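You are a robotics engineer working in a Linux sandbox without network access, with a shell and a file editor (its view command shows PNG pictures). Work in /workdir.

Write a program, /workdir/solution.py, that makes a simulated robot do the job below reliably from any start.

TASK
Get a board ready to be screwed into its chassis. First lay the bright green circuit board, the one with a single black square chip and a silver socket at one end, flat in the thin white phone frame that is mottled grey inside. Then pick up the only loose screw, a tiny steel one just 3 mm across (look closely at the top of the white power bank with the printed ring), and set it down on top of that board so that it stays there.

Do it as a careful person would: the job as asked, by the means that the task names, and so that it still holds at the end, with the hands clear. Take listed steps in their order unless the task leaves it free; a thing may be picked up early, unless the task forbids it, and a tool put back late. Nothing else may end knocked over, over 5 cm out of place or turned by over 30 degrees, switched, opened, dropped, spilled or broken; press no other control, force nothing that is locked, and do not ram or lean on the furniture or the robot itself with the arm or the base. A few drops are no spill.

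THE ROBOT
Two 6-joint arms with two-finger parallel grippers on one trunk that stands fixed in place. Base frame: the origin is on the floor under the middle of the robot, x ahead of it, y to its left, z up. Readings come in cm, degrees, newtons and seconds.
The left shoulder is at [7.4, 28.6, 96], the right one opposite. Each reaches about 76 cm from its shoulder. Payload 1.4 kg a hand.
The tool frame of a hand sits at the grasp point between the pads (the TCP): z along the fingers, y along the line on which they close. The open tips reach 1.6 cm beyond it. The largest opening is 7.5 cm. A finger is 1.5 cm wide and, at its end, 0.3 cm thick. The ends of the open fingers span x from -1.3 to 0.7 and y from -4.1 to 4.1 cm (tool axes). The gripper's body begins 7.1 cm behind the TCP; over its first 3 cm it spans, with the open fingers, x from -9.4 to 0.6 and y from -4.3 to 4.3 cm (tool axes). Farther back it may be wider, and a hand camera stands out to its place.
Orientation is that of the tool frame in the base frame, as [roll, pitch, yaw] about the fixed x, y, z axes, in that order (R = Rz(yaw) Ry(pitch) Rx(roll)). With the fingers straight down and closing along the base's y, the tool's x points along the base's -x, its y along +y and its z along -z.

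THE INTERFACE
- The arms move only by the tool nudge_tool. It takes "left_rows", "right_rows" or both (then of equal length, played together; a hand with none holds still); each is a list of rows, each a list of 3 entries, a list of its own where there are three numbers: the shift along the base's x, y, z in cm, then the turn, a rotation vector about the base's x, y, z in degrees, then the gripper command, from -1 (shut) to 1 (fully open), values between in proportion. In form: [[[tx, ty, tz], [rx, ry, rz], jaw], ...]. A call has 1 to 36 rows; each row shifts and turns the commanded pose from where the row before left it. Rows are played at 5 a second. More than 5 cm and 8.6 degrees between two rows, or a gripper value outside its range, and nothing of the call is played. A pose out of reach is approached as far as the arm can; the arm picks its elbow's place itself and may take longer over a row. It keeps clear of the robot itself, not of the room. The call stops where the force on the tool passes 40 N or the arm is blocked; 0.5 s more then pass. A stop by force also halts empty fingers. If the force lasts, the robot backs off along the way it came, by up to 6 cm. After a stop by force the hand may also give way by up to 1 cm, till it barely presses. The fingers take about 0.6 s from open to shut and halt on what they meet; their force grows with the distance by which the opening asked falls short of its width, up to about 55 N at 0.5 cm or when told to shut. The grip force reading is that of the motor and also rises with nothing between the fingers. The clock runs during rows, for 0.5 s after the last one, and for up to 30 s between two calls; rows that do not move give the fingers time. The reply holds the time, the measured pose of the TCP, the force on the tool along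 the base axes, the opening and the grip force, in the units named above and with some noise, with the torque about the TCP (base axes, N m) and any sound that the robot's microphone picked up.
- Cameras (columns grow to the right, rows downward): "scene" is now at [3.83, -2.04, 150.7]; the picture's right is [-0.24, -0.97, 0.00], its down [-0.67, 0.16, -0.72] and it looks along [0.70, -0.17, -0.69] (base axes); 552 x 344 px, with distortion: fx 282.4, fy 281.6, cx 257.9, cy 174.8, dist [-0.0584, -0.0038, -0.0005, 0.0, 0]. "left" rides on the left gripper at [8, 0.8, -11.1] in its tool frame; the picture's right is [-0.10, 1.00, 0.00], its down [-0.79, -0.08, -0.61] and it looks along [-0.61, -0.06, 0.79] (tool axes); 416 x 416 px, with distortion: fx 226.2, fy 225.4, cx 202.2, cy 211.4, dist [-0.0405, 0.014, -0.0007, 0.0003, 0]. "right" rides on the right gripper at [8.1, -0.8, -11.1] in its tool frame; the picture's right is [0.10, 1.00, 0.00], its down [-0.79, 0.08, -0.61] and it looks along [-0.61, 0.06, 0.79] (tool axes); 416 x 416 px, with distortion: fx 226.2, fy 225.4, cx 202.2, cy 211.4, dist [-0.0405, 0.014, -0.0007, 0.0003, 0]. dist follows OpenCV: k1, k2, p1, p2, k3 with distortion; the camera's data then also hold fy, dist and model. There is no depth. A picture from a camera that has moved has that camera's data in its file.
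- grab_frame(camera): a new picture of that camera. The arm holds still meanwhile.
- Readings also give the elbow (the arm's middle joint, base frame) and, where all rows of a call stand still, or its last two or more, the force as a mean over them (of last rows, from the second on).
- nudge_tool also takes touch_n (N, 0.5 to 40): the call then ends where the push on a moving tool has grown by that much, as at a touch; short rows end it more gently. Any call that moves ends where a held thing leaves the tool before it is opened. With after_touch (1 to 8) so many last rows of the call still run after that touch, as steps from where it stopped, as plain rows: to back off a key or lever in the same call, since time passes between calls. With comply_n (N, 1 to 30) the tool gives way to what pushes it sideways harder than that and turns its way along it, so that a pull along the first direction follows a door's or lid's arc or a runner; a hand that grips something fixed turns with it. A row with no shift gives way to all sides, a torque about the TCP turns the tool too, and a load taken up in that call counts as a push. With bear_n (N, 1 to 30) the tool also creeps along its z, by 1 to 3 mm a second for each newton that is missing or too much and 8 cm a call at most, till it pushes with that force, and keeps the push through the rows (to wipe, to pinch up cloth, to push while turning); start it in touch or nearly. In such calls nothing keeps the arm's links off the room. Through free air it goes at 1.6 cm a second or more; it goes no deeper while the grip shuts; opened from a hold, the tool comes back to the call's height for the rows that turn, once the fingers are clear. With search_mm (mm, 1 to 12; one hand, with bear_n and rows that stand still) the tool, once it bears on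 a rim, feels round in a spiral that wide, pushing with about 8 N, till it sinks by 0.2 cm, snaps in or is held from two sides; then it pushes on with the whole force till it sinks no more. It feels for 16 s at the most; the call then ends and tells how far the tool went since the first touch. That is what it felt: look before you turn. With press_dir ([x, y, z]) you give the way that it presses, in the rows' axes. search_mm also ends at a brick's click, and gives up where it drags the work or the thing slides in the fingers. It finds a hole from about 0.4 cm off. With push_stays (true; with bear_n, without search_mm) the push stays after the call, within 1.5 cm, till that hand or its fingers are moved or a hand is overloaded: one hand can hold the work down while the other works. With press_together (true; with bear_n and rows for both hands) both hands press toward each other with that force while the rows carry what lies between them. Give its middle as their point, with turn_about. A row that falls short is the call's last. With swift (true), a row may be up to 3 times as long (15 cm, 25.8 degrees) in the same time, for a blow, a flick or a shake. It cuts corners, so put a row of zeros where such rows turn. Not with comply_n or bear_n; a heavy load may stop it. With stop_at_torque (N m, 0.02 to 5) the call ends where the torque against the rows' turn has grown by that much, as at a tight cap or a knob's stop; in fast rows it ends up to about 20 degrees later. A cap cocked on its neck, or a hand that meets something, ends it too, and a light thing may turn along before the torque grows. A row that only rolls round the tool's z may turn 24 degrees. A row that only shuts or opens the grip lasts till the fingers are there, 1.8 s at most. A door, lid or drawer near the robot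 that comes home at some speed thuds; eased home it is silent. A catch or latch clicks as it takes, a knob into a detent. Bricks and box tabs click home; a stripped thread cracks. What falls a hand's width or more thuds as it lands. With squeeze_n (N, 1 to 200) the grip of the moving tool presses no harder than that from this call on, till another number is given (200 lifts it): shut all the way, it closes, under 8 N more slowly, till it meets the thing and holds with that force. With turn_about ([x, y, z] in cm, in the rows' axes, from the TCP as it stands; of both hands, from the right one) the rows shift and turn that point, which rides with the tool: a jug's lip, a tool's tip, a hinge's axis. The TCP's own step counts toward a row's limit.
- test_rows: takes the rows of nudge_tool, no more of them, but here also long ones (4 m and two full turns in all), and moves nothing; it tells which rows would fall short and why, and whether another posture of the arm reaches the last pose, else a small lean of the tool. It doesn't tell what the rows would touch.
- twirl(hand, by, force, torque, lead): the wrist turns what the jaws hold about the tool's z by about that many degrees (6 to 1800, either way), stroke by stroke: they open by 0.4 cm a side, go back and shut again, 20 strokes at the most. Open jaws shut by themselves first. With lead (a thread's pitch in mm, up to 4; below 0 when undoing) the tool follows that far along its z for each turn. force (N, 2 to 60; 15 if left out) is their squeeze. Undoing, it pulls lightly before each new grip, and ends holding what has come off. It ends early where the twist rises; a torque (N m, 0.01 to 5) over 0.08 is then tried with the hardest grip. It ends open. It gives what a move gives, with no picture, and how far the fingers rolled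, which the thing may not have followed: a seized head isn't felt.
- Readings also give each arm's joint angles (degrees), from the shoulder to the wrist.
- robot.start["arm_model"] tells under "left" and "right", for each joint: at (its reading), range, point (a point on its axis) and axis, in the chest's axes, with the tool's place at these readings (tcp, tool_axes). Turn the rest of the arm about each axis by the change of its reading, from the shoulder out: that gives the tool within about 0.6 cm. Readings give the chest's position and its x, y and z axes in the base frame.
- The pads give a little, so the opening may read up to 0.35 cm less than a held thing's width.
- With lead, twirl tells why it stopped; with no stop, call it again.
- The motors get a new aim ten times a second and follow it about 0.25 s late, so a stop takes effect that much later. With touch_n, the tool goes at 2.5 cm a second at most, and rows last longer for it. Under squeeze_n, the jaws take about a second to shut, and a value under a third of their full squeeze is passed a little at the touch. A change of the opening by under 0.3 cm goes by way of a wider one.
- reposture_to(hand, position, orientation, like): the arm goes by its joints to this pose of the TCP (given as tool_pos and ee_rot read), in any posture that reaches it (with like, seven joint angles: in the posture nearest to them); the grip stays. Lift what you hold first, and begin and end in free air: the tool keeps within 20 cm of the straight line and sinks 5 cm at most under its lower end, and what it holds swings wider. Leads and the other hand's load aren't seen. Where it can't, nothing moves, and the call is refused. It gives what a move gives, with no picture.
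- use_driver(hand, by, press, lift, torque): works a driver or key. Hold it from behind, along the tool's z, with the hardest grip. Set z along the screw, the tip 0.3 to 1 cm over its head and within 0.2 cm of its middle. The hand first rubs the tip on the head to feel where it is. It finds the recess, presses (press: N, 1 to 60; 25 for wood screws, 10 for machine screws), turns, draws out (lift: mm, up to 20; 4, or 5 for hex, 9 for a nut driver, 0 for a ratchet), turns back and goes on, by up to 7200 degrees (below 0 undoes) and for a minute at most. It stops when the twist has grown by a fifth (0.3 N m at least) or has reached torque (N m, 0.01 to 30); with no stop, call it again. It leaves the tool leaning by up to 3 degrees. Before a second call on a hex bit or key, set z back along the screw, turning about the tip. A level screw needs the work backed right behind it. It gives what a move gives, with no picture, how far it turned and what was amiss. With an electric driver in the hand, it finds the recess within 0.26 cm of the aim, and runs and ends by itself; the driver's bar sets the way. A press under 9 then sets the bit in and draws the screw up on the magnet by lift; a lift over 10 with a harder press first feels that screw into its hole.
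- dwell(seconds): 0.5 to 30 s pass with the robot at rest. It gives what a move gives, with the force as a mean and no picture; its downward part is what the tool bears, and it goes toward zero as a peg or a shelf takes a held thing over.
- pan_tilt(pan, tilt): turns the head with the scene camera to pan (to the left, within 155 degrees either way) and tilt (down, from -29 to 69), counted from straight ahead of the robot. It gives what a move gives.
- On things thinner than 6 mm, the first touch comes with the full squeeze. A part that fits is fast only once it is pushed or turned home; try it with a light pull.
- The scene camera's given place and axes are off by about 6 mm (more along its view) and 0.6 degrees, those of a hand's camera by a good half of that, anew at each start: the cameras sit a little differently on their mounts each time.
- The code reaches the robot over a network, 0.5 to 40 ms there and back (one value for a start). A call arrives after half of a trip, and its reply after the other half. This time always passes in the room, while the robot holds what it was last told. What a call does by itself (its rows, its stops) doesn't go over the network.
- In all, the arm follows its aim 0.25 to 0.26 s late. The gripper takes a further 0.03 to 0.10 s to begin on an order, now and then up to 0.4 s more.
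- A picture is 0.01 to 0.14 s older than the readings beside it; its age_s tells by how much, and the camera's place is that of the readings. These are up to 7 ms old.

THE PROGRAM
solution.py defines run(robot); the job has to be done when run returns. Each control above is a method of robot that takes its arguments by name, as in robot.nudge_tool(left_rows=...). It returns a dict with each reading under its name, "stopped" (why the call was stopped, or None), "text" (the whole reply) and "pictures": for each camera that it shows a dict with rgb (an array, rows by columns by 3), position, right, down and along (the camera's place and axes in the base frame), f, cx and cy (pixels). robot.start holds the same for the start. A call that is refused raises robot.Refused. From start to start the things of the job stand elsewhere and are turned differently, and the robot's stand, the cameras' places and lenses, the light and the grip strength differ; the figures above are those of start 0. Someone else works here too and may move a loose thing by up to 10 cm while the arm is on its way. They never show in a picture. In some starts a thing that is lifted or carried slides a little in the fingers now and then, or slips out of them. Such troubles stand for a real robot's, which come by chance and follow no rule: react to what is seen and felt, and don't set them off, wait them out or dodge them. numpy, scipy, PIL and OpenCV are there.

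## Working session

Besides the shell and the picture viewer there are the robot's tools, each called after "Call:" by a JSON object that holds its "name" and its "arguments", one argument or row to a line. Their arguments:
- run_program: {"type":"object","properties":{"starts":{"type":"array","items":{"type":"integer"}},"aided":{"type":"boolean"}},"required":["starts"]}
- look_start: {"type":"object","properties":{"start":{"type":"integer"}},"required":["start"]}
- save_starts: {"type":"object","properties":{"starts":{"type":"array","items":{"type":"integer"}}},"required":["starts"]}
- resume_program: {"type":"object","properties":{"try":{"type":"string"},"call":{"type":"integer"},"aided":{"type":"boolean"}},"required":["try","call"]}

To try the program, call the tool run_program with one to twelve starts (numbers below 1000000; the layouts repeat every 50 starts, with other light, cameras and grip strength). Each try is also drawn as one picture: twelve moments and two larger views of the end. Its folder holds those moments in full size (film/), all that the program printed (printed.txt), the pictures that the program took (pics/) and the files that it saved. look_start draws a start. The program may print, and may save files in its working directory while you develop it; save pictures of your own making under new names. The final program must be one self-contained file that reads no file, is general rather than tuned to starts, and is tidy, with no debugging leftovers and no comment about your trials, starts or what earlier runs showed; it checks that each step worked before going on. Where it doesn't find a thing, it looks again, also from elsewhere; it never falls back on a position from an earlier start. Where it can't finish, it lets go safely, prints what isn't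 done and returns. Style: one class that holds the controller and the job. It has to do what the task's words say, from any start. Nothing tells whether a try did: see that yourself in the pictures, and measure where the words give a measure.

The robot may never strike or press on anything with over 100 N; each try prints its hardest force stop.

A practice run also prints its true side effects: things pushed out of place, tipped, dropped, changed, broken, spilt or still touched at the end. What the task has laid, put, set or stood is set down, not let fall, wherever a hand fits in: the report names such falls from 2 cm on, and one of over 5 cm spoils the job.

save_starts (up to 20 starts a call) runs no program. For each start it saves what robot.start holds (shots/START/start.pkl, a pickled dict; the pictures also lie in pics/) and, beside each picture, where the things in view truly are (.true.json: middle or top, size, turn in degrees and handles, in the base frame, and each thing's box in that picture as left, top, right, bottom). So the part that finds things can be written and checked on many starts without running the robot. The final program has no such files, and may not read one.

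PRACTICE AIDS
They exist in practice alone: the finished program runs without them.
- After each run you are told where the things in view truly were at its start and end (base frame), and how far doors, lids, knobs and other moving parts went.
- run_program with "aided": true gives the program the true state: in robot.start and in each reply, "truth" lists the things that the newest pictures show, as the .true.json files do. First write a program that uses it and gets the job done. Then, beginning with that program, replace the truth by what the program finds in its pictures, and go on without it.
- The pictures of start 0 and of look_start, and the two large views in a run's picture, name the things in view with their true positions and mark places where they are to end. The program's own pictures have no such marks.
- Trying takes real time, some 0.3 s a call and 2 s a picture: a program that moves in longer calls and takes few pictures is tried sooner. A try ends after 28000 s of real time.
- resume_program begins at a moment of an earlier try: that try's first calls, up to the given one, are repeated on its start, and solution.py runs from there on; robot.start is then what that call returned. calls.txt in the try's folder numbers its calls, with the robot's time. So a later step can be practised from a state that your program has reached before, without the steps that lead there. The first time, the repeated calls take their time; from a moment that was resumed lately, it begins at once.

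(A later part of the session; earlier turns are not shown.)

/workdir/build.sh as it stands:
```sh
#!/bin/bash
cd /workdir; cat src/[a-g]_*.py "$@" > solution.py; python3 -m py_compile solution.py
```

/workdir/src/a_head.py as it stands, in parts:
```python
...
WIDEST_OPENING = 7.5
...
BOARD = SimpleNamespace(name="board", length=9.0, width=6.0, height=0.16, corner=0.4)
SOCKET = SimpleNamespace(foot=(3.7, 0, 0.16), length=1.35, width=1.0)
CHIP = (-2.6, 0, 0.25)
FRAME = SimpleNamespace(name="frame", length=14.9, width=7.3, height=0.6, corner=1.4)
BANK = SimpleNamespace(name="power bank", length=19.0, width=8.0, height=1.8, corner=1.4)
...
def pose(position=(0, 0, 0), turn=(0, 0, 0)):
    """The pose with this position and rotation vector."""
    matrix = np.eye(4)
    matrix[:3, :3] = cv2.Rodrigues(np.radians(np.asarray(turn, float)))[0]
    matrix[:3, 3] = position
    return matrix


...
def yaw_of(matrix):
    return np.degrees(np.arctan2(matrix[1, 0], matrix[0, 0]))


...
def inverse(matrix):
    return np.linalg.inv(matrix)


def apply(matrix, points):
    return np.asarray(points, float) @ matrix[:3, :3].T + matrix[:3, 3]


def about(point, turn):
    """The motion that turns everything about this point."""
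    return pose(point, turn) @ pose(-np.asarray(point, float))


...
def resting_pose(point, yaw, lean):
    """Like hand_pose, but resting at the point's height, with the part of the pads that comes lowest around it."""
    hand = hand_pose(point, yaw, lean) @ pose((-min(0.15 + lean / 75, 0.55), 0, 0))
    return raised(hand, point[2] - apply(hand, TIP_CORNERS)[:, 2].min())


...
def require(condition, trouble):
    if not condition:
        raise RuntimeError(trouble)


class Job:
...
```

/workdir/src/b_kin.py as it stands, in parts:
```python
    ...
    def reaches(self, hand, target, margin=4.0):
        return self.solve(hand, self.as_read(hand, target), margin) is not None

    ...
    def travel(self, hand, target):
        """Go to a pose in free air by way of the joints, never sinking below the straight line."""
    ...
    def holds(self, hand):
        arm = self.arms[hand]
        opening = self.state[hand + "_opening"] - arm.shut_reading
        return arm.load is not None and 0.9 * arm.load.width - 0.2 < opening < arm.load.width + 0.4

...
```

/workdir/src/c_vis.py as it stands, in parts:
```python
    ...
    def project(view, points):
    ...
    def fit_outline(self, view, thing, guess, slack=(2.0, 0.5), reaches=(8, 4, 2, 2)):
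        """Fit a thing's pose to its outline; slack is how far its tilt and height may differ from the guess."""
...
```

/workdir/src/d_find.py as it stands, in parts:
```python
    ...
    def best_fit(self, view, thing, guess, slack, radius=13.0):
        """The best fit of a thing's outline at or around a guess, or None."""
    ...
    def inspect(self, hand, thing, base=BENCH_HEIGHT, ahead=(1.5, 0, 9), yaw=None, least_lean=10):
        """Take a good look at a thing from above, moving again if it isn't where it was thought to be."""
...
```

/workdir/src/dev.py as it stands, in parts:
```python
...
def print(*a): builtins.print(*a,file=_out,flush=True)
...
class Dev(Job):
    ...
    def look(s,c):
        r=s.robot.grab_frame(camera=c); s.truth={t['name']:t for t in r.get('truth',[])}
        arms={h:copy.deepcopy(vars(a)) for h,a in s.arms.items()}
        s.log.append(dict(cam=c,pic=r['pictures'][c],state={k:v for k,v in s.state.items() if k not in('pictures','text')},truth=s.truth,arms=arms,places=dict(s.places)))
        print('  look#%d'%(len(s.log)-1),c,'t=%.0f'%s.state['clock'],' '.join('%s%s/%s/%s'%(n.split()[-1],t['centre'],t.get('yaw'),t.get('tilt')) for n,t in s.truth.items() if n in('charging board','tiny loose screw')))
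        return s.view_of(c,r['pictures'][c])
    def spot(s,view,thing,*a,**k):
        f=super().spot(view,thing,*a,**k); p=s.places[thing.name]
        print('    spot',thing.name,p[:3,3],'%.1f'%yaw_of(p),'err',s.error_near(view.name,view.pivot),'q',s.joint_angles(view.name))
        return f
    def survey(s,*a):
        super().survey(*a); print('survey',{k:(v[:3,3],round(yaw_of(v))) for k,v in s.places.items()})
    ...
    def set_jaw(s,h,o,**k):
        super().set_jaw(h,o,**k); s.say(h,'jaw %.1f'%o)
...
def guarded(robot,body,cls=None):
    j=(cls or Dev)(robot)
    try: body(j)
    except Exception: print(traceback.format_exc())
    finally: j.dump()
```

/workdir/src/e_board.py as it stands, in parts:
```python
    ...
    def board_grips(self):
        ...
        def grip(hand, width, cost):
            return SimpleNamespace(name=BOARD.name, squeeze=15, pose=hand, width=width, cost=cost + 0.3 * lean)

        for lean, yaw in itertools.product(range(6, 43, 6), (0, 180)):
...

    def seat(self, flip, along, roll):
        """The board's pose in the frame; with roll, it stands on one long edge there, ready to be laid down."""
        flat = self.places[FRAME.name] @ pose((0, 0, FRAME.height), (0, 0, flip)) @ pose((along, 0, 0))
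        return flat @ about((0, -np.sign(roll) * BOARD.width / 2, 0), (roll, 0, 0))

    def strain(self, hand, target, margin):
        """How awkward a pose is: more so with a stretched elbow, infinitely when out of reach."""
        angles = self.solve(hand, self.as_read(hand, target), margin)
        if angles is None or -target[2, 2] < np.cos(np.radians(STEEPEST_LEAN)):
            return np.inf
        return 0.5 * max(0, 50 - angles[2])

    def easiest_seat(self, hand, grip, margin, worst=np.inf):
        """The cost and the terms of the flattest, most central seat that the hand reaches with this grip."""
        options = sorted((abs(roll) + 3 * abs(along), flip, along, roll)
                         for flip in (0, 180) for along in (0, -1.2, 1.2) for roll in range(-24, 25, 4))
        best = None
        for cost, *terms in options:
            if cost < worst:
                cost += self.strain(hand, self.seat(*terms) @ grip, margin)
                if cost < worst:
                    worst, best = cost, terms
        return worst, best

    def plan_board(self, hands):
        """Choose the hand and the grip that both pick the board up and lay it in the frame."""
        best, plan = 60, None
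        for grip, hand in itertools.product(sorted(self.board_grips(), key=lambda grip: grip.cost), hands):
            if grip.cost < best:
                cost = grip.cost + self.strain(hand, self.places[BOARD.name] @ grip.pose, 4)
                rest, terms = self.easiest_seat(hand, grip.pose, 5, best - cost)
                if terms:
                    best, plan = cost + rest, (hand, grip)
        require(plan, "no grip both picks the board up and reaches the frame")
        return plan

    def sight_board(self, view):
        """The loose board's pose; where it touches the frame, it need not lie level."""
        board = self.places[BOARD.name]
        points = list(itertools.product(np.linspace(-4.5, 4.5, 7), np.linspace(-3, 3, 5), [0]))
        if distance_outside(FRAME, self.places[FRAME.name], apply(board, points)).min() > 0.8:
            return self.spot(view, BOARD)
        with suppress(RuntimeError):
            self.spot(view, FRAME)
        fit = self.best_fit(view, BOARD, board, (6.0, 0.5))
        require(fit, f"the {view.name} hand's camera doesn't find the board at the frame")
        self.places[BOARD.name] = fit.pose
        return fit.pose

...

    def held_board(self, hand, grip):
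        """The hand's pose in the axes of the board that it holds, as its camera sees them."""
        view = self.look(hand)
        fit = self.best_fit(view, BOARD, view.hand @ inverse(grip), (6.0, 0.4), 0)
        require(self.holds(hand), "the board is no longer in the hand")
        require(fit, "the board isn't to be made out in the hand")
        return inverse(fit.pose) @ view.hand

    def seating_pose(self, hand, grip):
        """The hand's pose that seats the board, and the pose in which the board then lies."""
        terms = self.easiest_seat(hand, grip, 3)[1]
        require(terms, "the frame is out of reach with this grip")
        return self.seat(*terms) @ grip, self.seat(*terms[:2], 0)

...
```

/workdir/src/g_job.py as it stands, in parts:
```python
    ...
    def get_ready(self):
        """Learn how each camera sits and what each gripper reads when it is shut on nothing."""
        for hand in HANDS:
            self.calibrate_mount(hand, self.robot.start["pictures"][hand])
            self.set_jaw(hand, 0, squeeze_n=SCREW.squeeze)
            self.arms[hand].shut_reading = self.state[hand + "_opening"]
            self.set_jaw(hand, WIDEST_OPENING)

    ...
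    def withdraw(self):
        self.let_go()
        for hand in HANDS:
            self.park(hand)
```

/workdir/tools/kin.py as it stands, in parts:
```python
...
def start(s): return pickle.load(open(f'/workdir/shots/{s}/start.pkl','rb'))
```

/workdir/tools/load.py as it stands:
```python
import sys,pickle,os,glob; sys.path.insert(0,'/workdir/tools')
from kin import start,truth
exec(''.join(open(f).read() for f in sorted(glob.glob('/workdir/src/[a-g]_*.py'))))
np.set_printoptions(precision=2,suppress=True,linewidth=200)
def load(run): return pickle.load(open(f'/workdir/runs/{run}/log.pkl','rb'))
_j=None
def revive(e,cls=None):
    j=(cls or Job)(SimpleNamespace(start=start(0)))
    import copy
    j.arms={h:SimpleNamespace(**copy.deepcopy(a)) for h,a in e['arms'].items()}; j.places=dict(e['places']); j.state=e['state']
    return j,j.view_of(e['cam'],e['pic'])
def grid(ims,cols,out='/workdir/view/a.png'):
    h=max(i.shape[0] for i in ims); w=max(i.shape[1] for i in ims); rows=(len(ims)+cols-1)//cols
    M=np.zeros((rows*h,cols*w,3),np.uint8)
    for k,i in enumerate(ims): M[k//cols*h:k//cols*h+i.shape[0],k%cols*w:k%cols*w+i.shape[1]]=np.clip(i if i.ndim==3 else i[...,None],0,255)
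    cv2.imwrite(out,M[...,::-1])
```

```bash
cd /workdir && grep -E "plan|jaw 0.0|lay_board|sighted|seated" runs/022_start4/out.txt | cut -c1-170 | sed -n 3,40p; echo; grep -E "plan|jaw 0.0|lay_board|sighted|seated" runs/022_start13/out.txt | cut -c1-170 | sed -n 3,40p
```

```text
    seated False [ 5.3  15.21  0.  ] 137.40307355599654
plan left w 6.0 [-2.59  0.    0.4 ] face -0 lean 42 3.1s
plan left w 6.0 [-2.59  0.    0.4 ] face -0 lean 42 0.1s
    sighted miss [-0.15 -0.03  0.1 ]
    jaw 0.0 l true [ 51.86 -15.33  76.43] lag [ 0.19 -0.19  0.8 ] [-0.5 -0.6 -0. ] F [1.23, -0.7, 0.64] op 5.92 11.4  55.2
lay_board: the frame is out of reach with this grip
    seated False [ 5.21 15.54  0.  ] 137.18417430095215
plan left w 6.0 [-2.59  0.    0.4 ] face -0 lean 42 2.4s
plan left w 6.0 [-2.59  0.    0.4 ] face -0 lean 42 0.1s
    sighted miss [-0.08 -0.25 -0.03]
    jaw 0.0 l true [ 51.57 -15.54  76.48] lag [ 0.13 -0.17  0.78] [-0.5 -0.6 -0. ] F [0.27, -0.24, 0.61] op 5.92 12.0  123.3
lay_board: the frame is out of reach with this grip
    seated False [ 5.21 15.54  0.  ] 137.74323025717308
plan left w 6.0 [-2.59  0.    0.4 ] face -0 lean 42 2.8s
plan left w 6.0 [-2.59  0.    0.4 ] face -0 lean 42 0.1s
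    sighted miss [ 0.   -0.25 -0.03]
    jaw 0.0 l true [ 51.46 -15.6   76.42] lag [ 0.11 -0.24  0.82] [-0.7 -0.8 -0. ] F [3.04, -2.56, 0.21] op 5.92 11.6  191.7
lay_board: the frame is out of reach with this grip
    seated False [ 5.54 15.64  0.  ] 138.53658561864378
plan left w 6.0 [-2.59  0.    0.4 ] face -0 lean 42 2.9s
plan left w 6.0 [-2.59  0.    0.4 ] face -0 lean 42 0.1s
    sighted miss [-0.01 -0.32  0.  ]
    jaw 0.0 l true [ 51.16 -15.89  76.41] lag [ 0.09 -0.31  0.74] [-0.7 -0.7 -0.2] F [4.82, -4.22, 0.33] op 5.92 10.6  260.0
lay_board: the frame is out of reach with this grip
    seated False [ 5.36 16.31  0.  ] 138.55888752225778
plan left w 6.0 [-2.59  0.    0.4 ] face -0 lean 42 3.3s
plan left w 6.0 [-2.59  0.    0.4 ] face -0 lean 42 0.1s
    sighted miss [ 0.04 -0.47 -0.07]
    jaw 0.0 l true [ 50.55 -16.46  76.42] lag [ 0.02 -0.26  0.79] [-0.6 -0.6 -0.2] F [4.21, -3.52, 0.7] op 5.92 11.1  330.2
    seated True [-0.04  0.18  0.6 ] 179.800636360585

    seated False [-24.21  17.19   0.  ] 120.95520889528761
plan right w 1.35 [3.7  0.41 0.56] face 90 lean 42 1.9s
plan right w 1.35 [3.7  0.41 0.56] face 90 lean 42 1.7s
    sighted miss [ 0.25  0.02 -0.21]
    jaw 0.0 r true [ 46.25 -31.73  76.54] lag [0.29 0.05 0.51] [-0.  -0.8  0. ] F [-2.02, -0.46, 1.42] op 1.54 13.6  59.4
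lay_board: the right hand stopped: stopped in row 7 (right hand): the held thing left the tool; the commanded pose is now the measured one
    seated False [-24.2   16.45   0.  ] 121.08763027038185
plan right w 1.35 [3.7  0.41 0.56] face 90 lean 42 1.6s
plan right w 1.35 [3.7  0.41 0.56] face 90 lean 42 1.4s
    sighted miss [ 0.11 -0.02 -0.03]
    jaw 0.0 r true [ 47.21 -31.84  76.54] lag [ 0.43 -0.04  0.55] [-0.  -1.2  0. ] F [-0.28, 0.72, 1.55] op 1.34 12.9  107.7
lay_board: the right hand stopped: stopped in row 21 (right hand): the held thing left the tool; the commanded pose is now the measured one
    seated False [-7.09  1.84  0.6 ] 163.46838564556816
plan right w 1.35 [3.7  0.41 0.56] face 90 lean 42 0.2s
plan right w 1.35 [3.7  0.41 0.56] face 90 lean 42 0.1s
    sighted miss [ 1.07 -1.67 -2.27]
    sighted miss [-1.59  1.13  1.33]
    sighted miss [ 0.29  0.07 -0.07]
    jaw 0.0 r true [ 64.42 -16.57  76.38] lag [ 0.28 -0.04  0.66] [ 0.2 -1.  -0.1] F [0.3, 0.56, 0.61] op 1.34 12.2  187.9
    seated False [-0.64 -0.78  0.6 ] 179.32839600203755
lay_board: the board doesn't lie flat within the frame
    seated False [-0.64 -0.78  0.6 ] 179.30335560272903
plan right w 1.35 [3.7  0.41 0.56] face 90 lean 42 0.1s
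plan right w 1.35 [3.7  0.41 0.56] face 90 lean 42 0.0s
    sighted miss [ 0.15  0.09 -0.18]
    jaw 0.0 r true [68.28 -9.82 77.26] lag [0.38 0.18 0.98] [ 0.4 -0.9 -0.1] F [1.46, 0.8, 0.76] op 1.31 13.2  276.3
    seated True [ 0.02 -0.3   0.6 ] 179.92824685509152
```

```bash
cd /workdir && python3 - <<'E'
exec(open('/workdir/tools/load.py').read())
L=load('022_start9'); M=load('022_start13')
print([ (k,e['truth'].get('charging board',{}).get('centre'),e['truth'].get('charging board',{}).get('tilt')) for k,e in enumerate(M)][15:30])
grid([L[6]['pic']['rgb'],L[7]['pic']['rgb']]+[M[k]['pic']['rgb'] for k in (19,20,21,22,23,24)],4)
E
grep -n -E "look#(19|2[0-5]) |spot|sighted|seat " runs/022_start13/out.txt | cut -c1-150| sed -n '/look#19/,/look#25/p'
```

```text
[(15, [64.3, -13.5, 76.9], 0), (16, [64.3, -13.5, 76.9], 0), (17, [64.3, -13.5, 76.9], 0), (18, [64.3, -13.5, 76.9], 0), (19, [64.3, -13.5, 76.9], 0), (20, [64.3, -13.5, 76.9], 0), (21, [64.3, -13.4, 77.0], 9), (22, [64.3, -13.3, 77.0], 9), (23, [64.3, -13.3, 77.0], 7), (24, [67.3, -7.1, 80.4], 3), (25, [67.5, -7.0, 76.9], 0), (26, [67.5, -7.0, 76.9], 0), (27, [67.5, -7.0, 76.9], 0), (28, [67.5, -7.0, 76.9], 0), (29, [67.5, -7.0, 76.9], 0)]
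84:  look#19 right t=144 board[64.3, -13.5, 76.9]/-109.0/0
85:    spot frame [67.21 -6.54 76.  ] 85.7 err [-3.93  2.19  0.   -0.86] q [ 18.3  50.2  67.6  26.3 112.7  33.9]
86:  look#20 right t=146 board[64.3, -13.5, 76.9]/-109.0/0
87:    spot frame [66.81 -6.57 76.  ] 89.6 err [-5.36  1.73  0.   -0.71] q [ 17.7  52.4  71.7  15.1 113.2  33.5]
91:  look#21 right t=160 board[64.3, -13.4, 77.0]/-99.0/9
92:    spot frame [67.3  -6.36 76.  ] 87.9 err [-3.68  1.76  0.   -0.72] q [ 17.4  56.6  72.5  13.4 113.2  33.6]
93:    sighted miss [ 1.07 -1.67 -2.27]
97:  look#22 right t=171 board[64.3, -13.3, 77.0]/-98.0/9
98:    sighted miss [-1.59  1.13  1.33]
102:  look#23 right t=184 board[64.3, -13.3, 77.0]/-98.0/7
103:    spot frame [66.72 -6.39 76.  ] 81.8 err [-2.63  1.21  0.   -1.01] q [13.2 53.8 80.3  2.3 96.5 25.7]
104:    sighted miss [ 0.29  0.07 -0.07]
107:    seat (0.0, [180, 0, 0]) grip [3.7  0.41 0.56] [ 32.85 -32.85  85.58]
108:  look#24 right t=192 board[67.3, -7.1, 80.4]/-96.0/3
109:    seat (np.float64(0.09358911540963533), [180, 0, 0]) grip [3.82 1.12 0.16] [ 34.28 -29.55  85.14]
118:  look#25 right t=230 board[67.5, -7.0, 76.9]/-94.0/0
```

View /workdir/view/a.png

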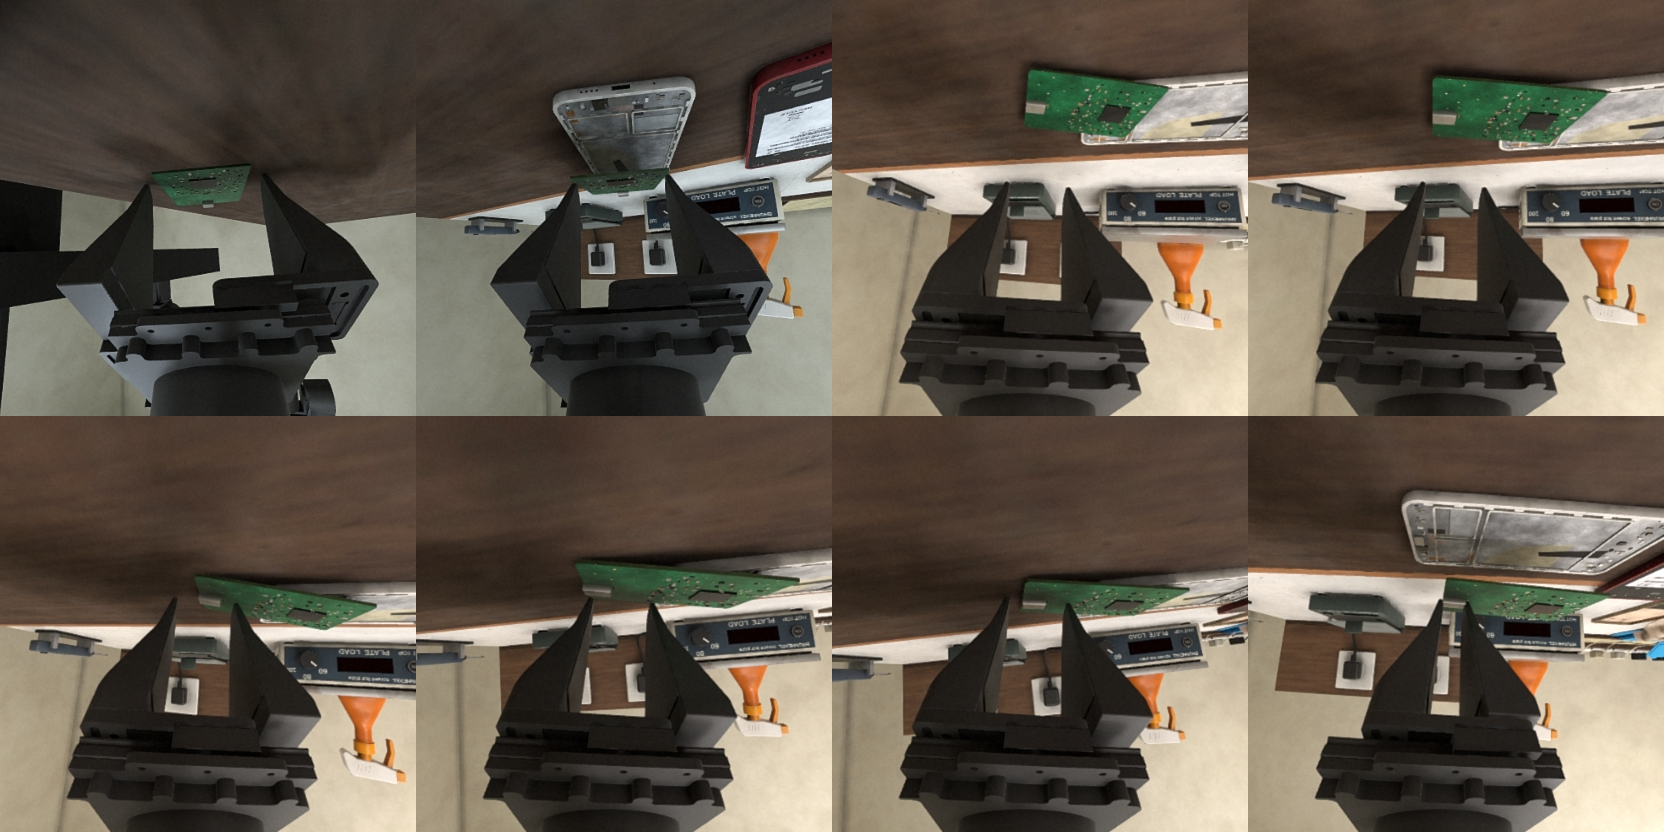

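```bash
cd /workdir && python3 - <<'E'
p='/workdir/src/e_board.py'; s=open(p).read()
s=s.replace('''            return SimpleNamespace(name=BOARD.name, squeeze=15, pose=hand, width=width, cost=cost + 0.3 * lean)
''','''            cost += 0.3 * lean + 0.12 * max(0, lean - 30) ** 2
            return SimpleNamespace(name=BOARD.name, squeeze=15, pose=hand, width=width, cost=cost)
''')
a=s.index('    def seat('); b=s.index('    def strain(')
s=s[:a]+'''    def seat(self, flip, along, roll=0, pitch=0):
        """The board's pose in the frame; if tilted, it stands on one edge there, ready to be laid down."""
        flat = self.places[FRAME.name] @ pose((0, 0, FRAME.height), (0, 0, flip)) @ pose((along, 0, 0))
        edge = (np.sign(pitch) * BOARD.length / 2, -np.sign(roll) * BOARD.width / 2, 0)
        return flat @ about(edge, (roll, pitch, 0))

'''+s[b:]
s=s.replace('''        options = sorted((abs(roll) + 3 * abs(along), flip, along, roll)
                         for flip in (0, 180) for along in (0, -1.2, 1.2) for roll in range(-24, 25, 4))
''','''        tilts = {(roll, 0) for roll in range(-24, 25, 4)} | {(0, pitch) for pitch in range(-12, 13, 4)}
        options = sorted((abs(roll) + 1.3 * abs(pitch) + 3 * abs(along), flip, along, roll, pitch)
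                         for flip in (0, 180) for along in (0, -1.2, 1.2) for roll, pitch in tilts)
''')
s=s.replace('''        with suppress(RuntimeError):
            self.spot(view, FRAME)
        fit = self.best_fit(view, BOARD, board''','''        fit = self.best_fit(view, BOARD, board''')
a=s.index('    def held_board('); b=s.index('    def seating_pose(')
s=s[:a]+'''    def held_board(self, hand, grip):
        """The grip, put right for any slide that the camera sees; a droop evens out as the board is set down."""
        view = self.look(hand)
        fit = self.best_fit(view, BOARD, view.hand @ inverse(grip), (6.0, 0.4), 0)
        require(self.holds(hand), "the board is no longer in the hand")
        if fit is None:
            return grip
        slide = inverse(fit.pose) @ view.hand @ inverse(grip)
        return pose(apply(slide, grip[:3, 3]) - grip[:3, 3]) @ about(grip[:3, 3], (0, 0, yaw_of(slide))) @ grip

'''+s[b:]
s=s.replace("self.seat(*terms[:2], 0)","self.seat(*terms[:2])")
s=s.replace("best, plan = 60, None","best, plan = 80, None")
open(p,'w').write(s)

p='/workdir/src/b_kin.py'; s=open(p).read()
open(p,'w').write(s)
E
python3 - <<'E'
exec(open('/workdir/tools/load.py').read())
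j=Job(SimpleNamespace(start=start(0))); a=j.arms['right']
print(a.points,a.axes,a.tip,a.range,sep='\n')
# wrist centre in tool axes
for i in range(6): print(i,apply(inverse(a.tip),a.points[i]))
E
```

```text
[[  6.02 -30.    91.9 ]
 [  8.   -29.74  95.99]
 [ 13.53 -29.03 121.79]
 [ 38.26 -25.86 117.92]
 [ 42.22 -25.35 110.55]
 [ 38.33 -25.83 106.99]]
[[ 0.    0.    1.  ]
 [-0.13  0.99  0.  ]
 [-0.13  0.99  0.  ]
 [-0.13  0.99  0.  ]
 [-0.99 -0.13 -0.01]
 [ 0.01  0.01 -1.  ]]
[[ -1.     0.     0.01  34.01]
 [  0.     1.     0.01 -25.74]
 [ -0.01   0.01  -1.    92.26]
 [  0.     0.     0.     1.  ]]
[[-148.  173.]
 [ -88.  118.]
 [   2.  175.]
 [ -88.   88.]
 [   2.  178.]
 [-118.  118.]]
0 [27.99 -4.27  0.17]
1 [25.99 -3.99 -3.91]
2 [ 20.3   -3.12 -29.67]
3 [ -4.4    0.04 -25.63]
4 [ -8.32   0.5  -18.24]
5 [ -4.41   0.   -14.7 ]
```

```bash
cd /workdir && for s in 4 7 8 10 12 13 34; do echo $s; grep -E "sighted|seat \(|landed|seated" runs/022_start$s/out.txt | tail -6 | cut -c1-105; done; python3 - <<'E'
exec(open('/workdir/tools/load.py').read())
e=load('022_start13')[24]; j,v=revive(e); g=resting_pose(SOCKET.foot,90,42)
for sl in ((6,.4),(6,.1),(6,.03)):
  for r in ((5,3,2,2),(24,14,8,5,3,2)):
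    f=j.fit_outline(v,BOARD,v.hand@inverse(g),sl,r); print(sl,(inverse(f.pose)@v.hand)[:3,3],f.support,f.seen,f.sides,f.strain)
E
```

```text
4
    sighted miss [ 0.04 -0.47 -0.07]
    landed miss [-0.43 -0.2   0.03] [ 0.4  0.2 -0.9] l true [ 50.57 -16.44  76.43] lag [ 0.04 -0.24  0.8 
    seat (0.0, [180, 0, 0]) grip [-2.59  0.    0.4 ] [  0. -42.   0.]
    seat (0.0, [180, 0, 0]) grip [-2.96  0.11  0.5 ] [ -2.12 -46.7   -2.45]
    landed miss [ 0.04 -0.25  0.21] [-0.3 -0.4 -0.2] l true [59.8  -3.33 77.31] lag [ 0.15 -0.23  0.73] [
    seated True [-0.04  0.18  0.6 ] 179.800636360585
7
    sighted miss [-0.16 -0.04  0.03]
    landed miss [-0.05 -0.15  0.04] [ 0.1 -0.  -0.2] r true [ 55.32 -25.42  76.44] lag [0.21 0.02 0.59] [
    seat (np.float64(20.821021967617195), [180, 0, 20]) grip [3.7  0.43 0.4 ] [ 18.82 -18.82  88.56]
    seat (np.float64(22.130933022600942), [180, 0, 20]) grip [3.87 0.46 0.61] [ 17.64 -18.55  87.76]
    landed miss [ 0.06  0.   -0.1 ] [-0.  -0.1  0. ] r true [ 67.84 -12.66  78.26] lag [0.44 0.13 1.32] [
    seated True [-0.27  0.11  0.6 ] 179.57309185266476
8
    sighted miss [-0.15  0.1   0.12]
    landed miss [-0.01  0.19 -0.11] [-0.   0.8 -0. ] r true [ 44.25 -31.61  76.12] lag [ 0.22 -0.01  0.46
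    seat (0.0, [0, 0, 0]) grip [3.7  0.23 0.22] [ 4.71 -4.71 89.91]
    seat (0.0, [0, 0, 0]) grip [3.83 0.31 0.33] [ 3.95 -4.23 89.38]
    landed miss [-0.   -0.03 -0.07] [ 0.2  0.2 -0. ] r true [46.   -6.63 76.87] lag [0.31 0.18 0.88] [ 0.
    seated True [-0.41  0.03  0.6 ] -0.35311451401320526
10
    sighted miss [-0.   -0.03  0.12]
    landed miss [ 0.08 -0.04 -0.09] [-0.3  0.5 -0. ] r true [ 39.84 -17.06  76.31] lag [0.23 0.07 0.43] [
    seat (np.float64(19.354461684349232), [180, 0, 16]) grip [ 2.59 -0.    0.4 ] [ 64.51  -0.   168.04]
    seat (np.float64(19.366905669026718), [180, 0, 16]) grip [2.96 0.13 0.47] [ -64.5    -0.15 -167.98]
    landed miss [-0.16 -0.05 -0.11] [-0.2  0.2 -0. ] r true [ 68.6  -11.21  77.8 ] lag [ 0.01 -0.02  0.59
    seated True [-0.55 -0.01  0.6 ] -178.12269901740808
12
    sighted miss [-0.2   0.16  0.09]
    landed miss [0.25 0.09 0.07] [ 0.5 -0.4  0. ] r true [ 54.68 -18.08  76.63] lag [0.37 0.07 0.6 ] [ 0.
    seat (0.0, [0, 0, 0]) grip [ 3.7  -0.41  0.56] [-32.85 -32.85 -85.58]
    seat (0.0, [0, 0, 0]) grip [ 3.77 -0.37  0.71] [-31.89 -34.35 -84.93]
    landed miss [-0.11 -0.02 -0.05] [-0.1  0.2 -0.2] r true [61.05 -8.22 77.26] lag [ 0.01 -0.07  0.65] [
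    seated True [0.1  0.13 0.6 ] 0.7076806158494711
13
    sighted miss [ 0.15  0.09 -0.18]
    landed miss [-0.22  0.12  0.05] [ 0.2 -0.8 -1.1] r true [68.14 -9.86 77.09] lag [0.24 0.14 0.81] [ 0.
    seat (0.0, [180, 0, 0]) grip [3.7  0.41 0.56] [ 32.85 -32.85  85.58]
    seat (0.0, [180, 0, 0]) grip [3.84 0.17 0.8 ] [ 33.83 -32.87  84.98]
    landed miss [ 0.06  0.04 -0.12] [ 0.1 -0.1  0. ] r true [66.99 -9.51 77.29] lag [ 0.26 -0.01  1.33] [
    seated True [ 0.02 -0.3   0.6 ] 179.92824685509152
34
    sighted miss [0.   0.13 0.06]
    landed miss [-0.09  0.11 -0.05] [0.2 0.6 0.1] r true [ 45.56 -19.39  76.3 ] lag [0.25 0.03 0.48] [ 0.
    seat (np.float64(0.7046909016210634), [0, 0, 0]) grip [0.44 0.   0.35] [  0. -36.   0.]
    seat (np.float64(0.15029768483752193), [0, 0, 0]) grip [ 0.57 -0.01  0.41] [  0.27 -36.6   -0.11]
    landed miss [-0.16  0.07  0.11] [ 0.3 -0.5  0.2] r true [60.2  -0.88 77.12] lag [0.18 0.22 0.7 ] [ 0.
    seated True [0.14 0.06 0.6 ] 0.33251404937652385
(6, 0.4) [3.81 1.17 0.14] 0.7671232876712328 0.5833333333333334 [ 6 21 22  7] 0.9269379650536619
(6, 0.4) [3.82 1.12 0.16] 0.7671232876712328 0.5833333333333334 [ 7 21 21  7] 0.8973644481115698
(6, 0.1) [3.81 1.13 0.16] 0.7808219178082192 0.59375 [ 7 21 22  7] 3.5602702202168213
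(6, 0.1) [3.82 1.14 0.16] 0.7671232876712328 0.5833333333333334 [ 6 21 22  7] 3.5987443993351635
(6, 0.03) [3.85 0.3  0.58] 0.7866666666666666 0.6145833333333334 [11 22 17  9] 0.4187450998332441
(6, 0.03) [3.84 0.92 0.26] 0.8108108108108109 0.625 [ 8 22 22  8] 8.874157053173894
```

```bash
cd /workdir && python3 - <<'E'
p='/workdir/src/e_board.py'; s=open(p).read()
s=s.replace('''        if fit is None:
            return grip
        slide = inverse(fit.pose) @ view.hand @ inverse(grip)
        return pose(apply(slide, grip[:3, 3]) - grip[:3, 3]) @ about(grip[:3, 3], (0, 0, yaw_of(slide))) @ grip
''','''        seen = inverse(fit.pose) @ view.hand if fit else grip
        if seen[2, 3] < grip[2, 3] - 0.15:
            return grip
        return pose((seen - grip)[:3, 3]) @ about(grip[:3, 3], (0, 0, yaw_of(seen @ inverse(grip)))) @ grip
''')
open(p,'w').write(s)
E
sed -i 's/foot=(3.7, 0, 0.16)/foot=(3.8, 0, 0.16)/' src/a_head.py
cat > /tmp/t2.py <<'E'
def body(j):
    j.get_ready(); j.survey(); h='left'
    j.set_jaw(h,WIDEST_OPENING)
    v=j.inspect(h,BANK,ahead=(1.5,0,7),yaw=0,least_lean=18)
    c=j.places['power bank'][:3,3]+[0,0,1.8]
    for yaw,lean,beyond,side in ((0,34,5,0),(0,34,5,4),(0,34,5,-4),(-45,34,5,0),(30,34,5,0),(-70,34,5,0),(0,42,4,0),(0,10,2,0)):
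        T=resting_pose(apply(pose(c,(0,0,yaw)),[beyond,side,3.0]),yaw,lean)
        if j.reaches(h,T):
            j.travel(h,T); v=j.look(h); print(yaw,lean,beyond,side)
            with suppress(RuntimeError): j.spot(v,BANK)
        else: print('unreach',yaw,lean,beyond,side)
    j.withdraw()
def run(robot): guarded(robot,body)
E
./build.sh src/dev.py /tmp/t2.py
```

```text
(no output)
```

Call:
{"name": "run_program", "arguments": {
  "starts": [0,1,3,9,10,14,21,34],
  "aided": true
}}

```text
start 0: the program ran to its end; ended at 55 s after 27 calls; force stops 0; side effects: none; picture: runs/023_start0/film.png
truly, at the start (base frame, cm): charging board middle [44.2, -21.7, 76.3], turned -178.0 degrees; white phone frame middle [68.2, -15.0, 76.3], turned 47.0 degrees; wireless power bank middle [52.9, 10.0, 76.9], turned 0.0 degrees; power bank button middle [55.4, 1.9, 77.9], slid to -0.0 (shut 0.0, open 0.2)
truly, at the end (base frame, cm): charging board middle [44.2, -21.7, 76.3], turned -178.0 degrees; white phone frame middle [68.2, -15.0, 76.3], turned 47.0 degrees; tiny loose screw middle [52.9, 11.9, 77.9], turned -90.0 degrees; wireless power bank middle [52.9, 10.0, 76.9], turned 0.0 degrees
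truly, parts that move: power bank button slides from 0 (shut) to 2 (open) mm: -0 at the start, -0 to -0 on the way, -0 at the end; hot plate dial turns from -50 (shut) to 50 (open) degrees: -50 at the start, -50 to -50 on the way, -50 at the end; hot plate power button slides from 0 (shut) to 2 (open) mm: -0 at the start, -0 to -0 on the way, -0 at the end

start 1: the program ran to its end; ended at 53 s after 28 calls; force stops 0; side effects: none; picture: runs/023_start1/film.png
truly, at the start (base frame, cm): charging board middle [37.3, -7.1, 76.3], turned -167.0 degrees; white phone frame middle [53.7, -0.2, 76.3], turned -36.0 degrees; power bank button middle [45.4, 11.9, 77.9], slid to -0.0 (shut 0.0, open 0.2); wireless power bank middle [42.9, 20.0, 76.9], turned 0.0 degrees; red opened phone middle [63.5, 12.0, 76.4], turned -90.0 degrees; gold back cover middle [78.0, 20.5, 76.3], turned -4.0 degrees
truly, at the end (base frame, cm): charging board middle [37.3, -7.1, 76.3], turned -167.0 degrees; white phone frame middle [53.7, -0.2, 76.3], turned -36.0 degrees; wireless power bank middle [42.9, 20.0, 76.9], turned 0.0 degrees; power bank button middle [45.4, 11.9, 77.9], slid to -0.0 (shut 0.0, open 0.2)
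truly, parts that move: power bank button slides from 0 (shut) to 2 (open) mm: -0 at the start, -0 to -0 on the way, -0 at the end; hot plate dial turns from -50 (shut) to 50 (open) degrees: -50 at the start, -50 to -50 on the way, -50 at the end; hot plate power button slides from 0 (shut) to 2 (open) mm: -0 at the start, -0 to -0 on the way, -0 at the end

start 3: the program ran to its end; ended at 34 s after 17 calls; force stops 0; side effects: none; picture: runs/023_start3/film.png
truly, at the start (base frame, cm): charging board middle [49.6, -23.9, 76.3], turned 64.0 degrees; white phone frame middle [55.8, -5.2, 76.3], turned 153.0 degrees; power bank button middle [50.4, 6.9, 77.9], slid to -0.0 (shut 0.0, open 0.2); wireless power bank middle [47.9, 15.0, 76.9], turned 0.0 degrees; red opened phone middle [68.5, 7.0, 76.4], turned -90.0 degrees
truly, at the end (base frame, cm): charging board middle [49.6, -23.9, 76.3], turned 64.0 degrees; white phone frame middle [55.8, -5.2, 76.3], turned 153.0 degrees; power bank button middle [50.4, 6.9, 77.9], slid to -0.0 (shut 0.0, open 0.2); wireless power bank middle [47.9, 15.0, 76.9], turned 0.0 degrees; red opened phone middle [68.5, 7.0, 76.4], turned -90.0 degrees; hot plate dial middle [83.5, -7.8, 78.8], turned to -50.0 degrees (shut -50.0, open 50.0); hot plate power button middle [84.3, 4.8, 79.1], slid to -0.0 (shut 0.0, open 0.2); gold back cover middle [83.0, 15.5, 76.3], turned -4.0 degrees; screen hot plate middle [90.0, -2.0, 79.6], turned -90.0 degrees; battery charger middle [87.5, -25.0, 77.4], turned -90.0 degrees; charger lid middle [88.6, -24.9, 79.3], turned to -0.0 degrees (shut 0.0, open 105.0)
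truly, parts that move: power bank button slides from 0 (shut) to 2 (open) mm: -0 at the start, -0 to -0 on the way, -0 at the end; hot plate dial turns from -50 (shut) to 50 (open) degrees: -50 at the start, -50 to -50 on the way, -50 at the end; hot plate power button slides from 0 (shut) to 2 (open) mm: -0 at the start, -0 to -0 on the way, -0 at the end; charger lid turns from 0 (shut) to 105 (open) degrees: -0 at the start, -0 to -0 on the way, -0 at the end

start 9: the program ran to its end; ended at 55 s after 29 calls; force stops 0; side effects: loose screw was dragged, not carried; picture: runs/023_start9/film.png
truly, at the start (base frame, cm): charging board middle [41.1, -3.6, 76.3], turned -122.0 degrees; white phone frame middle [65.4, 0.0, 76.3], turned -23.0 degrees; wireless power bank middle [47.9, 20.0, 76.9], turned 0.0 degrees; red opened phone middle [68.5, 12.0, 76.4], turned -90.0 degrees
truly, at the end (base frame, cm): charging board middle [41.1, -3.6, 76.3], turned -122.0 degrees; white phone frame middle [65.4, 0.0, 76.3], turned -23.0 degrees; wireless power bank middle [47.9, 20.0, 76.9], turned 0.0 degrees; power bank button middle [50.4, 11.9, 77.9], slid to -0.0 (shut 0.0, open 0.2)
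truly, parts that move: power bank button slides from 0 (shut) to 2 (open) mm: -0 at the start, -0 to -0 on the way, -0 at the end; hot plate power button slides from 0 (shut) to 2 (open) mm: -0 at the start, -0 to -0 on the way, -0 at the end; hot plate dial turns from -50 (shut) to 50 (open) degrees: -50 at the start, -50 to -50 on the way, -50 at the end

start 10: the program ran to its end; ended at 59 s after 31 calls; force stops 0; side effects: none; picture: runs/023_start10/film.png
truly, at the start (base frame, cm): charging board middle [42.5, -17.8, 76.3], turned 171.0 degrees; white phone frame middle [69.4, -8.6, 76.3], turned -107.0 degrees; wireless power bank middle [52.9, 15.0, 76.9], turned 0.0 degrees; power bank button middle [55.4, 6.9, 77.9], slid to -0.0 (shut 0.0, open 0.2)
truly, at the end (base frame, cm): charging board middle [42.5, -17.8, 76.3], turned 171.0 degrees; white phone frame middle [69.4, -8.6, 76.3], turned -107.0 degrees; wireless power bank middle [52.9, 15.0, 76.9], turned 0.0 degrees
truly, parts that move: power bank button slides from 0 (shut) to 2 (open) mm: -0 at the start, -0 to -0 on the way, -0 at the end; hot plate dial turns from -50 (shut) to 50 (open) degrees: -50 at the start, -50 to -50 on the way, -50 at the end; hot plate power button slides from 0 (shut) to 2 (open) mm: -0 at the start, -0 to -0 on the way, -0 at the end

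start 14: the program ran to its end; ended at 56 s after 29 calls; force stops 0; side effects: loose screw was dragged, not carried; picture: runs/023_start14/film.png
truly, at the start (base frame, cm): charging board middle [35.0, -4.8, 76.3], turned -161.0 degrees; white phone frame middle [48.0, -2.0, 76.3], turned -90.0 degrees; wireless power bank middle [42.9, 15.0, 76.9], turned 0.0 degrees; power bank button middle [45.4, 6.9, 77.9], slid to -0.0 (shut 0.0, open 0.2); red opened phone middle [63.5, 7.0, 76.4], turned -90.0 degrees; hot plate dial middle [78.5, -7.8, 78.8], turned to -50.0 degrees (shut -50.0, open 50.0)
truly, at the end (base frame, cm): charging board middle [35.0, -4.8, 76.3], turned -161.0 degrees; white phone frame middle [48.0, -2.0, 76.3], turned -90.0 degrees; wireless power bank middle [42.9, 15.0, 76.9], turned 0.0 degrees; power bank button middle [45.4, 6.9, 77.9], slid to -0.0 (shut 0.0, open 0.2)
truly, parts that move: power bank button slides from 0 (shut) to 2 (open) mm: -0 at the start, -0 to -0 on the way, -0 at the end; hot plate dial turns from -50 (shut) to 50 (open) degrees: -50 at the start, -50 to -50 on the way, -50 at the end; hot plate power button slides from 0 (shut) to 2 (open) mm: -0 at the start, -0 to -0 on the way, -0 at the end

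start 21: the program ran to its end; ended at 58 s after 31 calls; force stops 0; side effects: none; picture: runs/023_start21/film.png
truly, at the start (base frame, cm): charging board middle [36.4, -8.7, 76.3], turned -123.0 degrees; white phone frame middle [48.0, -7.0, 76.3], turned -90.0 degrees; wireless power bank middle [42.9, 10.0, 76.9], turned 0.0 degrees; power bank button middle [45.4, 1.9, 77.9], slid to -0.0 (shut 0.0, open 0.2); red opened phone middle [63.5, 2.0, 76.4], turned -90.0 degrees; hot plate dial middle [78.5, -12.8, 78.8], turned to -50.0 degrees (shut -50.0, open 50.0)
truly, at the end (base frame, cm): charging board middle [36.4, -8.7, 76.3], turned -123.0 degrees; white phone frame middle [48.0, -7.0, 76.3], turned -90.0 degrees; tiny loose screw middle [42.9, 11.9, 77.9], turned -90.0 degrees; wireless power bank middle [42.9, 10.0, 76.9], turned 0.0 degrees
truly, parts that move: power bank button slides from 0 (shut) to 2 (open) mm: -0 at the start, -0 to -0 on the way, -0 at the end; hot plate dial turns from -50 (shut) to 50 (open) degrees: -50 at the start, -50 to -50 on the way, -50 at the end; hot plate power button slides from 0 (shut) to 2 (open) mm: -0 at the start, -0 to -0 on the way, -0 at the end

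start 34: the program ran to its end; ended at 55 s after 29 calls; force stops 0; side effects: loose screw was dragged, not carried; picture: runs/023_start34/film.png
truly, at the start (base frame, cm): charging board middle [45.4, -20.0, 76.3], turned 54.0 degrees; white phone frame middle [59.3, -0.8, 76.3], turned -165.0 degrees; power bank button middle [45.4, 11.9, 77.9], slid to -0.0 (shut 0.0, open 0.2); wireless power bank middle [42.9, 20.0, 76.9], turned 0.0 degrees; red opened phone middle [63.5, 12.0, 76.4], turned -90.0 degrees
truly, at the end (base frame, cm): charging board middle [45.4, -20.0, 76.3], turned 54.0 degrees; white phone frame middle [59.3, -0.8, 76.3], turned -165.0 degrees; tiny loose screw middle [43.1, 15.3, 77.9], turned -94.0 degrees; wireless power bank middle [42.9, 20.0, 76.9], turned 0.0 degrees; power bank button middle [45.4, 11.9, 77.9], slid to -0.0 (shut 0.0, open 0.2)
truly, parts that move: power bank button slides from 0 (shut) to 2 (open) mm: -0 at the start, -0 to -0 on the way, -0 at the end; hot plate power button slides from 0 (shut) to 2 (open) mm: -0 at the start, -0 to -0 on the way, -0 at the end; hot plate dial turns from -50 (shut) to 50 (open) degrees: -50 at the start, -50 to -50 on the way, -50 at the end
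```

```bash
cd /workdir && tail -12 runs/023_start3/out.txt | cut -c1-200; grep -E "look|unreach|spot" runs/023_start34/out.txt | cut -c1-150; python3 - <<'E'
exec(open('/workdir/tools/load.py').read())
ims=[]
for s in (0,1,10,21):
    L=load(f'023_start{s}')
    for k in (1,2,3,5,7,len(L)-2):
        e=L[k]; j,v=revive(e)
        try: j.spot(v,BANK)
        except RuntimeError: pass
        B=j.places['power bank']; B=B@pose(turn=(0,0,180*round((90-yaw_of(B))/180)))
        u,w=np.meshgrid(np.arange(-1.6,1.6,.0125),np.arange(-1.6,1.6,.0125))
        px=j.project(v,apply(B,np.stack([1.9+u,-w,1.8+0*u],-1))).astype(np.float32)
        ims.append(cv2.remap(v.rgb,px[...,0],px[...,1],cv2.INTER_CUBIC))
grid(ims,6)
E
```

```text
  File "solution.py", line 863, in guarded
    try: body(j)
         ~~~~^^^
  File "solution.py", line 869, in body
    v=j.inspect(h,BANK,ahead=(1.5,0,7),yaw=0,least_lean=18)
  File "solution.py", line 630, in inspect
    require(False, f"the {hand} hand's camera doesn't find the {thing.name}")
    ~~~~~~~^^^^^^^^^^^^^^^^^^^^^^^^^^^^^^^^^^^^^^^^^^^^^^^^^^^^^^^^^^^^^^^^^^
  File "solution.py", line 105, in require
    raise RuntimeError(trouble)
RuntimeError: the left hand's camera doesn't find the power bank

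  look#0 scene t=21 board[45.4, -20.0, 76.3]/54.0/0
  look#1 left t=26 board[45.4, -20.0, 76.3]/54.0/0
    spot power bank [43.27 19.86 76.  ] 86.7 err [-0.15 -1.65  0.    0.21] q [ 15.7  21.  105.5  36.7  94.4  14.8]
  look#2 left t=29 board[45.4, -20.0, 76.3]/54.0/0 screw[42.9, 21.9, 77.9]/-90.0/0
    spot power bank [43.04 20.21 76.  ] 87.1 err [-1.16 -0.28  0.    0.14] q [ 15.7  26.  113.1   9.1  98.2  13.5]
  look#3 left t=30 board[45.4, -20.0, 76.3]/54.0/0 screw[42.9, 21.9, 77.9]/-90.0/0
    spot power bank [42.94 20.37 76.  ] 87.1 err [-1.01 -0.36  0.    0.15] q [ 10.5  24.8 117.1   5.9  97.    8.3]
  look#4 left t=32 board[45.4, -20.0, 76.3]/54.0/0 screw[42.9, 21.9, 77.9]/-90.0/0
    spot power bank [43.3  20.18 76.  ] 86.9 err [-0.95 -0.33  0.    0.15] q [ 21.9  28.2 110.2   9.9 102.4  18. ]
  look#5 left t=34 board[45.4, -20.0, 76.3]/54.0/0 screw[42.9, 21.9, 77.9]/-90.0/0
    spot power bank [43.4  19.94 76.  ] 86.9 err [-0.27  0.95  0.    0.07] q [ 15.   27.  112.7  11.1  74.8 -26. ]
  look#6 left t=38 board[45.4, -20.0, 76.3]/54.0/0 screw[42.9, 21.9, 77.9]/-90.0/0
    spot power bank [42.82 20.35 76.  ] 86.9 err [-0.8  -0.99  0.    0.22] q [ 16.3  26.6 112.3  15.1 114.   40.7]
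  look#7 left t=43 board[45.4, -20.0, 76.3]/54.0/0 screw[42.9, 21.9, 77.9]/-90.0/0
    spot power bank [43.54 19.72 76.  ] 86.8 err [ 0.15 -0.39  0.    0.08] q [ 14.1  28.1 107.9  24.2  63.1 -50.9]
  look#8 left t=47 board[45.4, -20.0, 76.3]/54.0/0 screw[42.9, 21.9, 77.9]/-90.0/0
    spot power bank [43.02 20.12 76.  ] 86.9 err [-1.33  0.12  0.    0.08] q [ 16.9  21.4 126.5  -7.7 100.9  12.6]
  look#9 left t=50 board[45.4, -20.0, 76.3]/54.0/0 screw[43.1, 15.3, 77.9]/-94.0/0
    spot power bank [43.07 20.18 76.  ] 86.9 err [ 0.33 -1.29  0.    0.22] q [14.7 36.1 91.4 42.4 94.1 14.1]Traceback (most recent call last):
  File "<stdin>", line 7, in <module>
  File "<string>", line 591, in spot
KeyError: 'scene'
```

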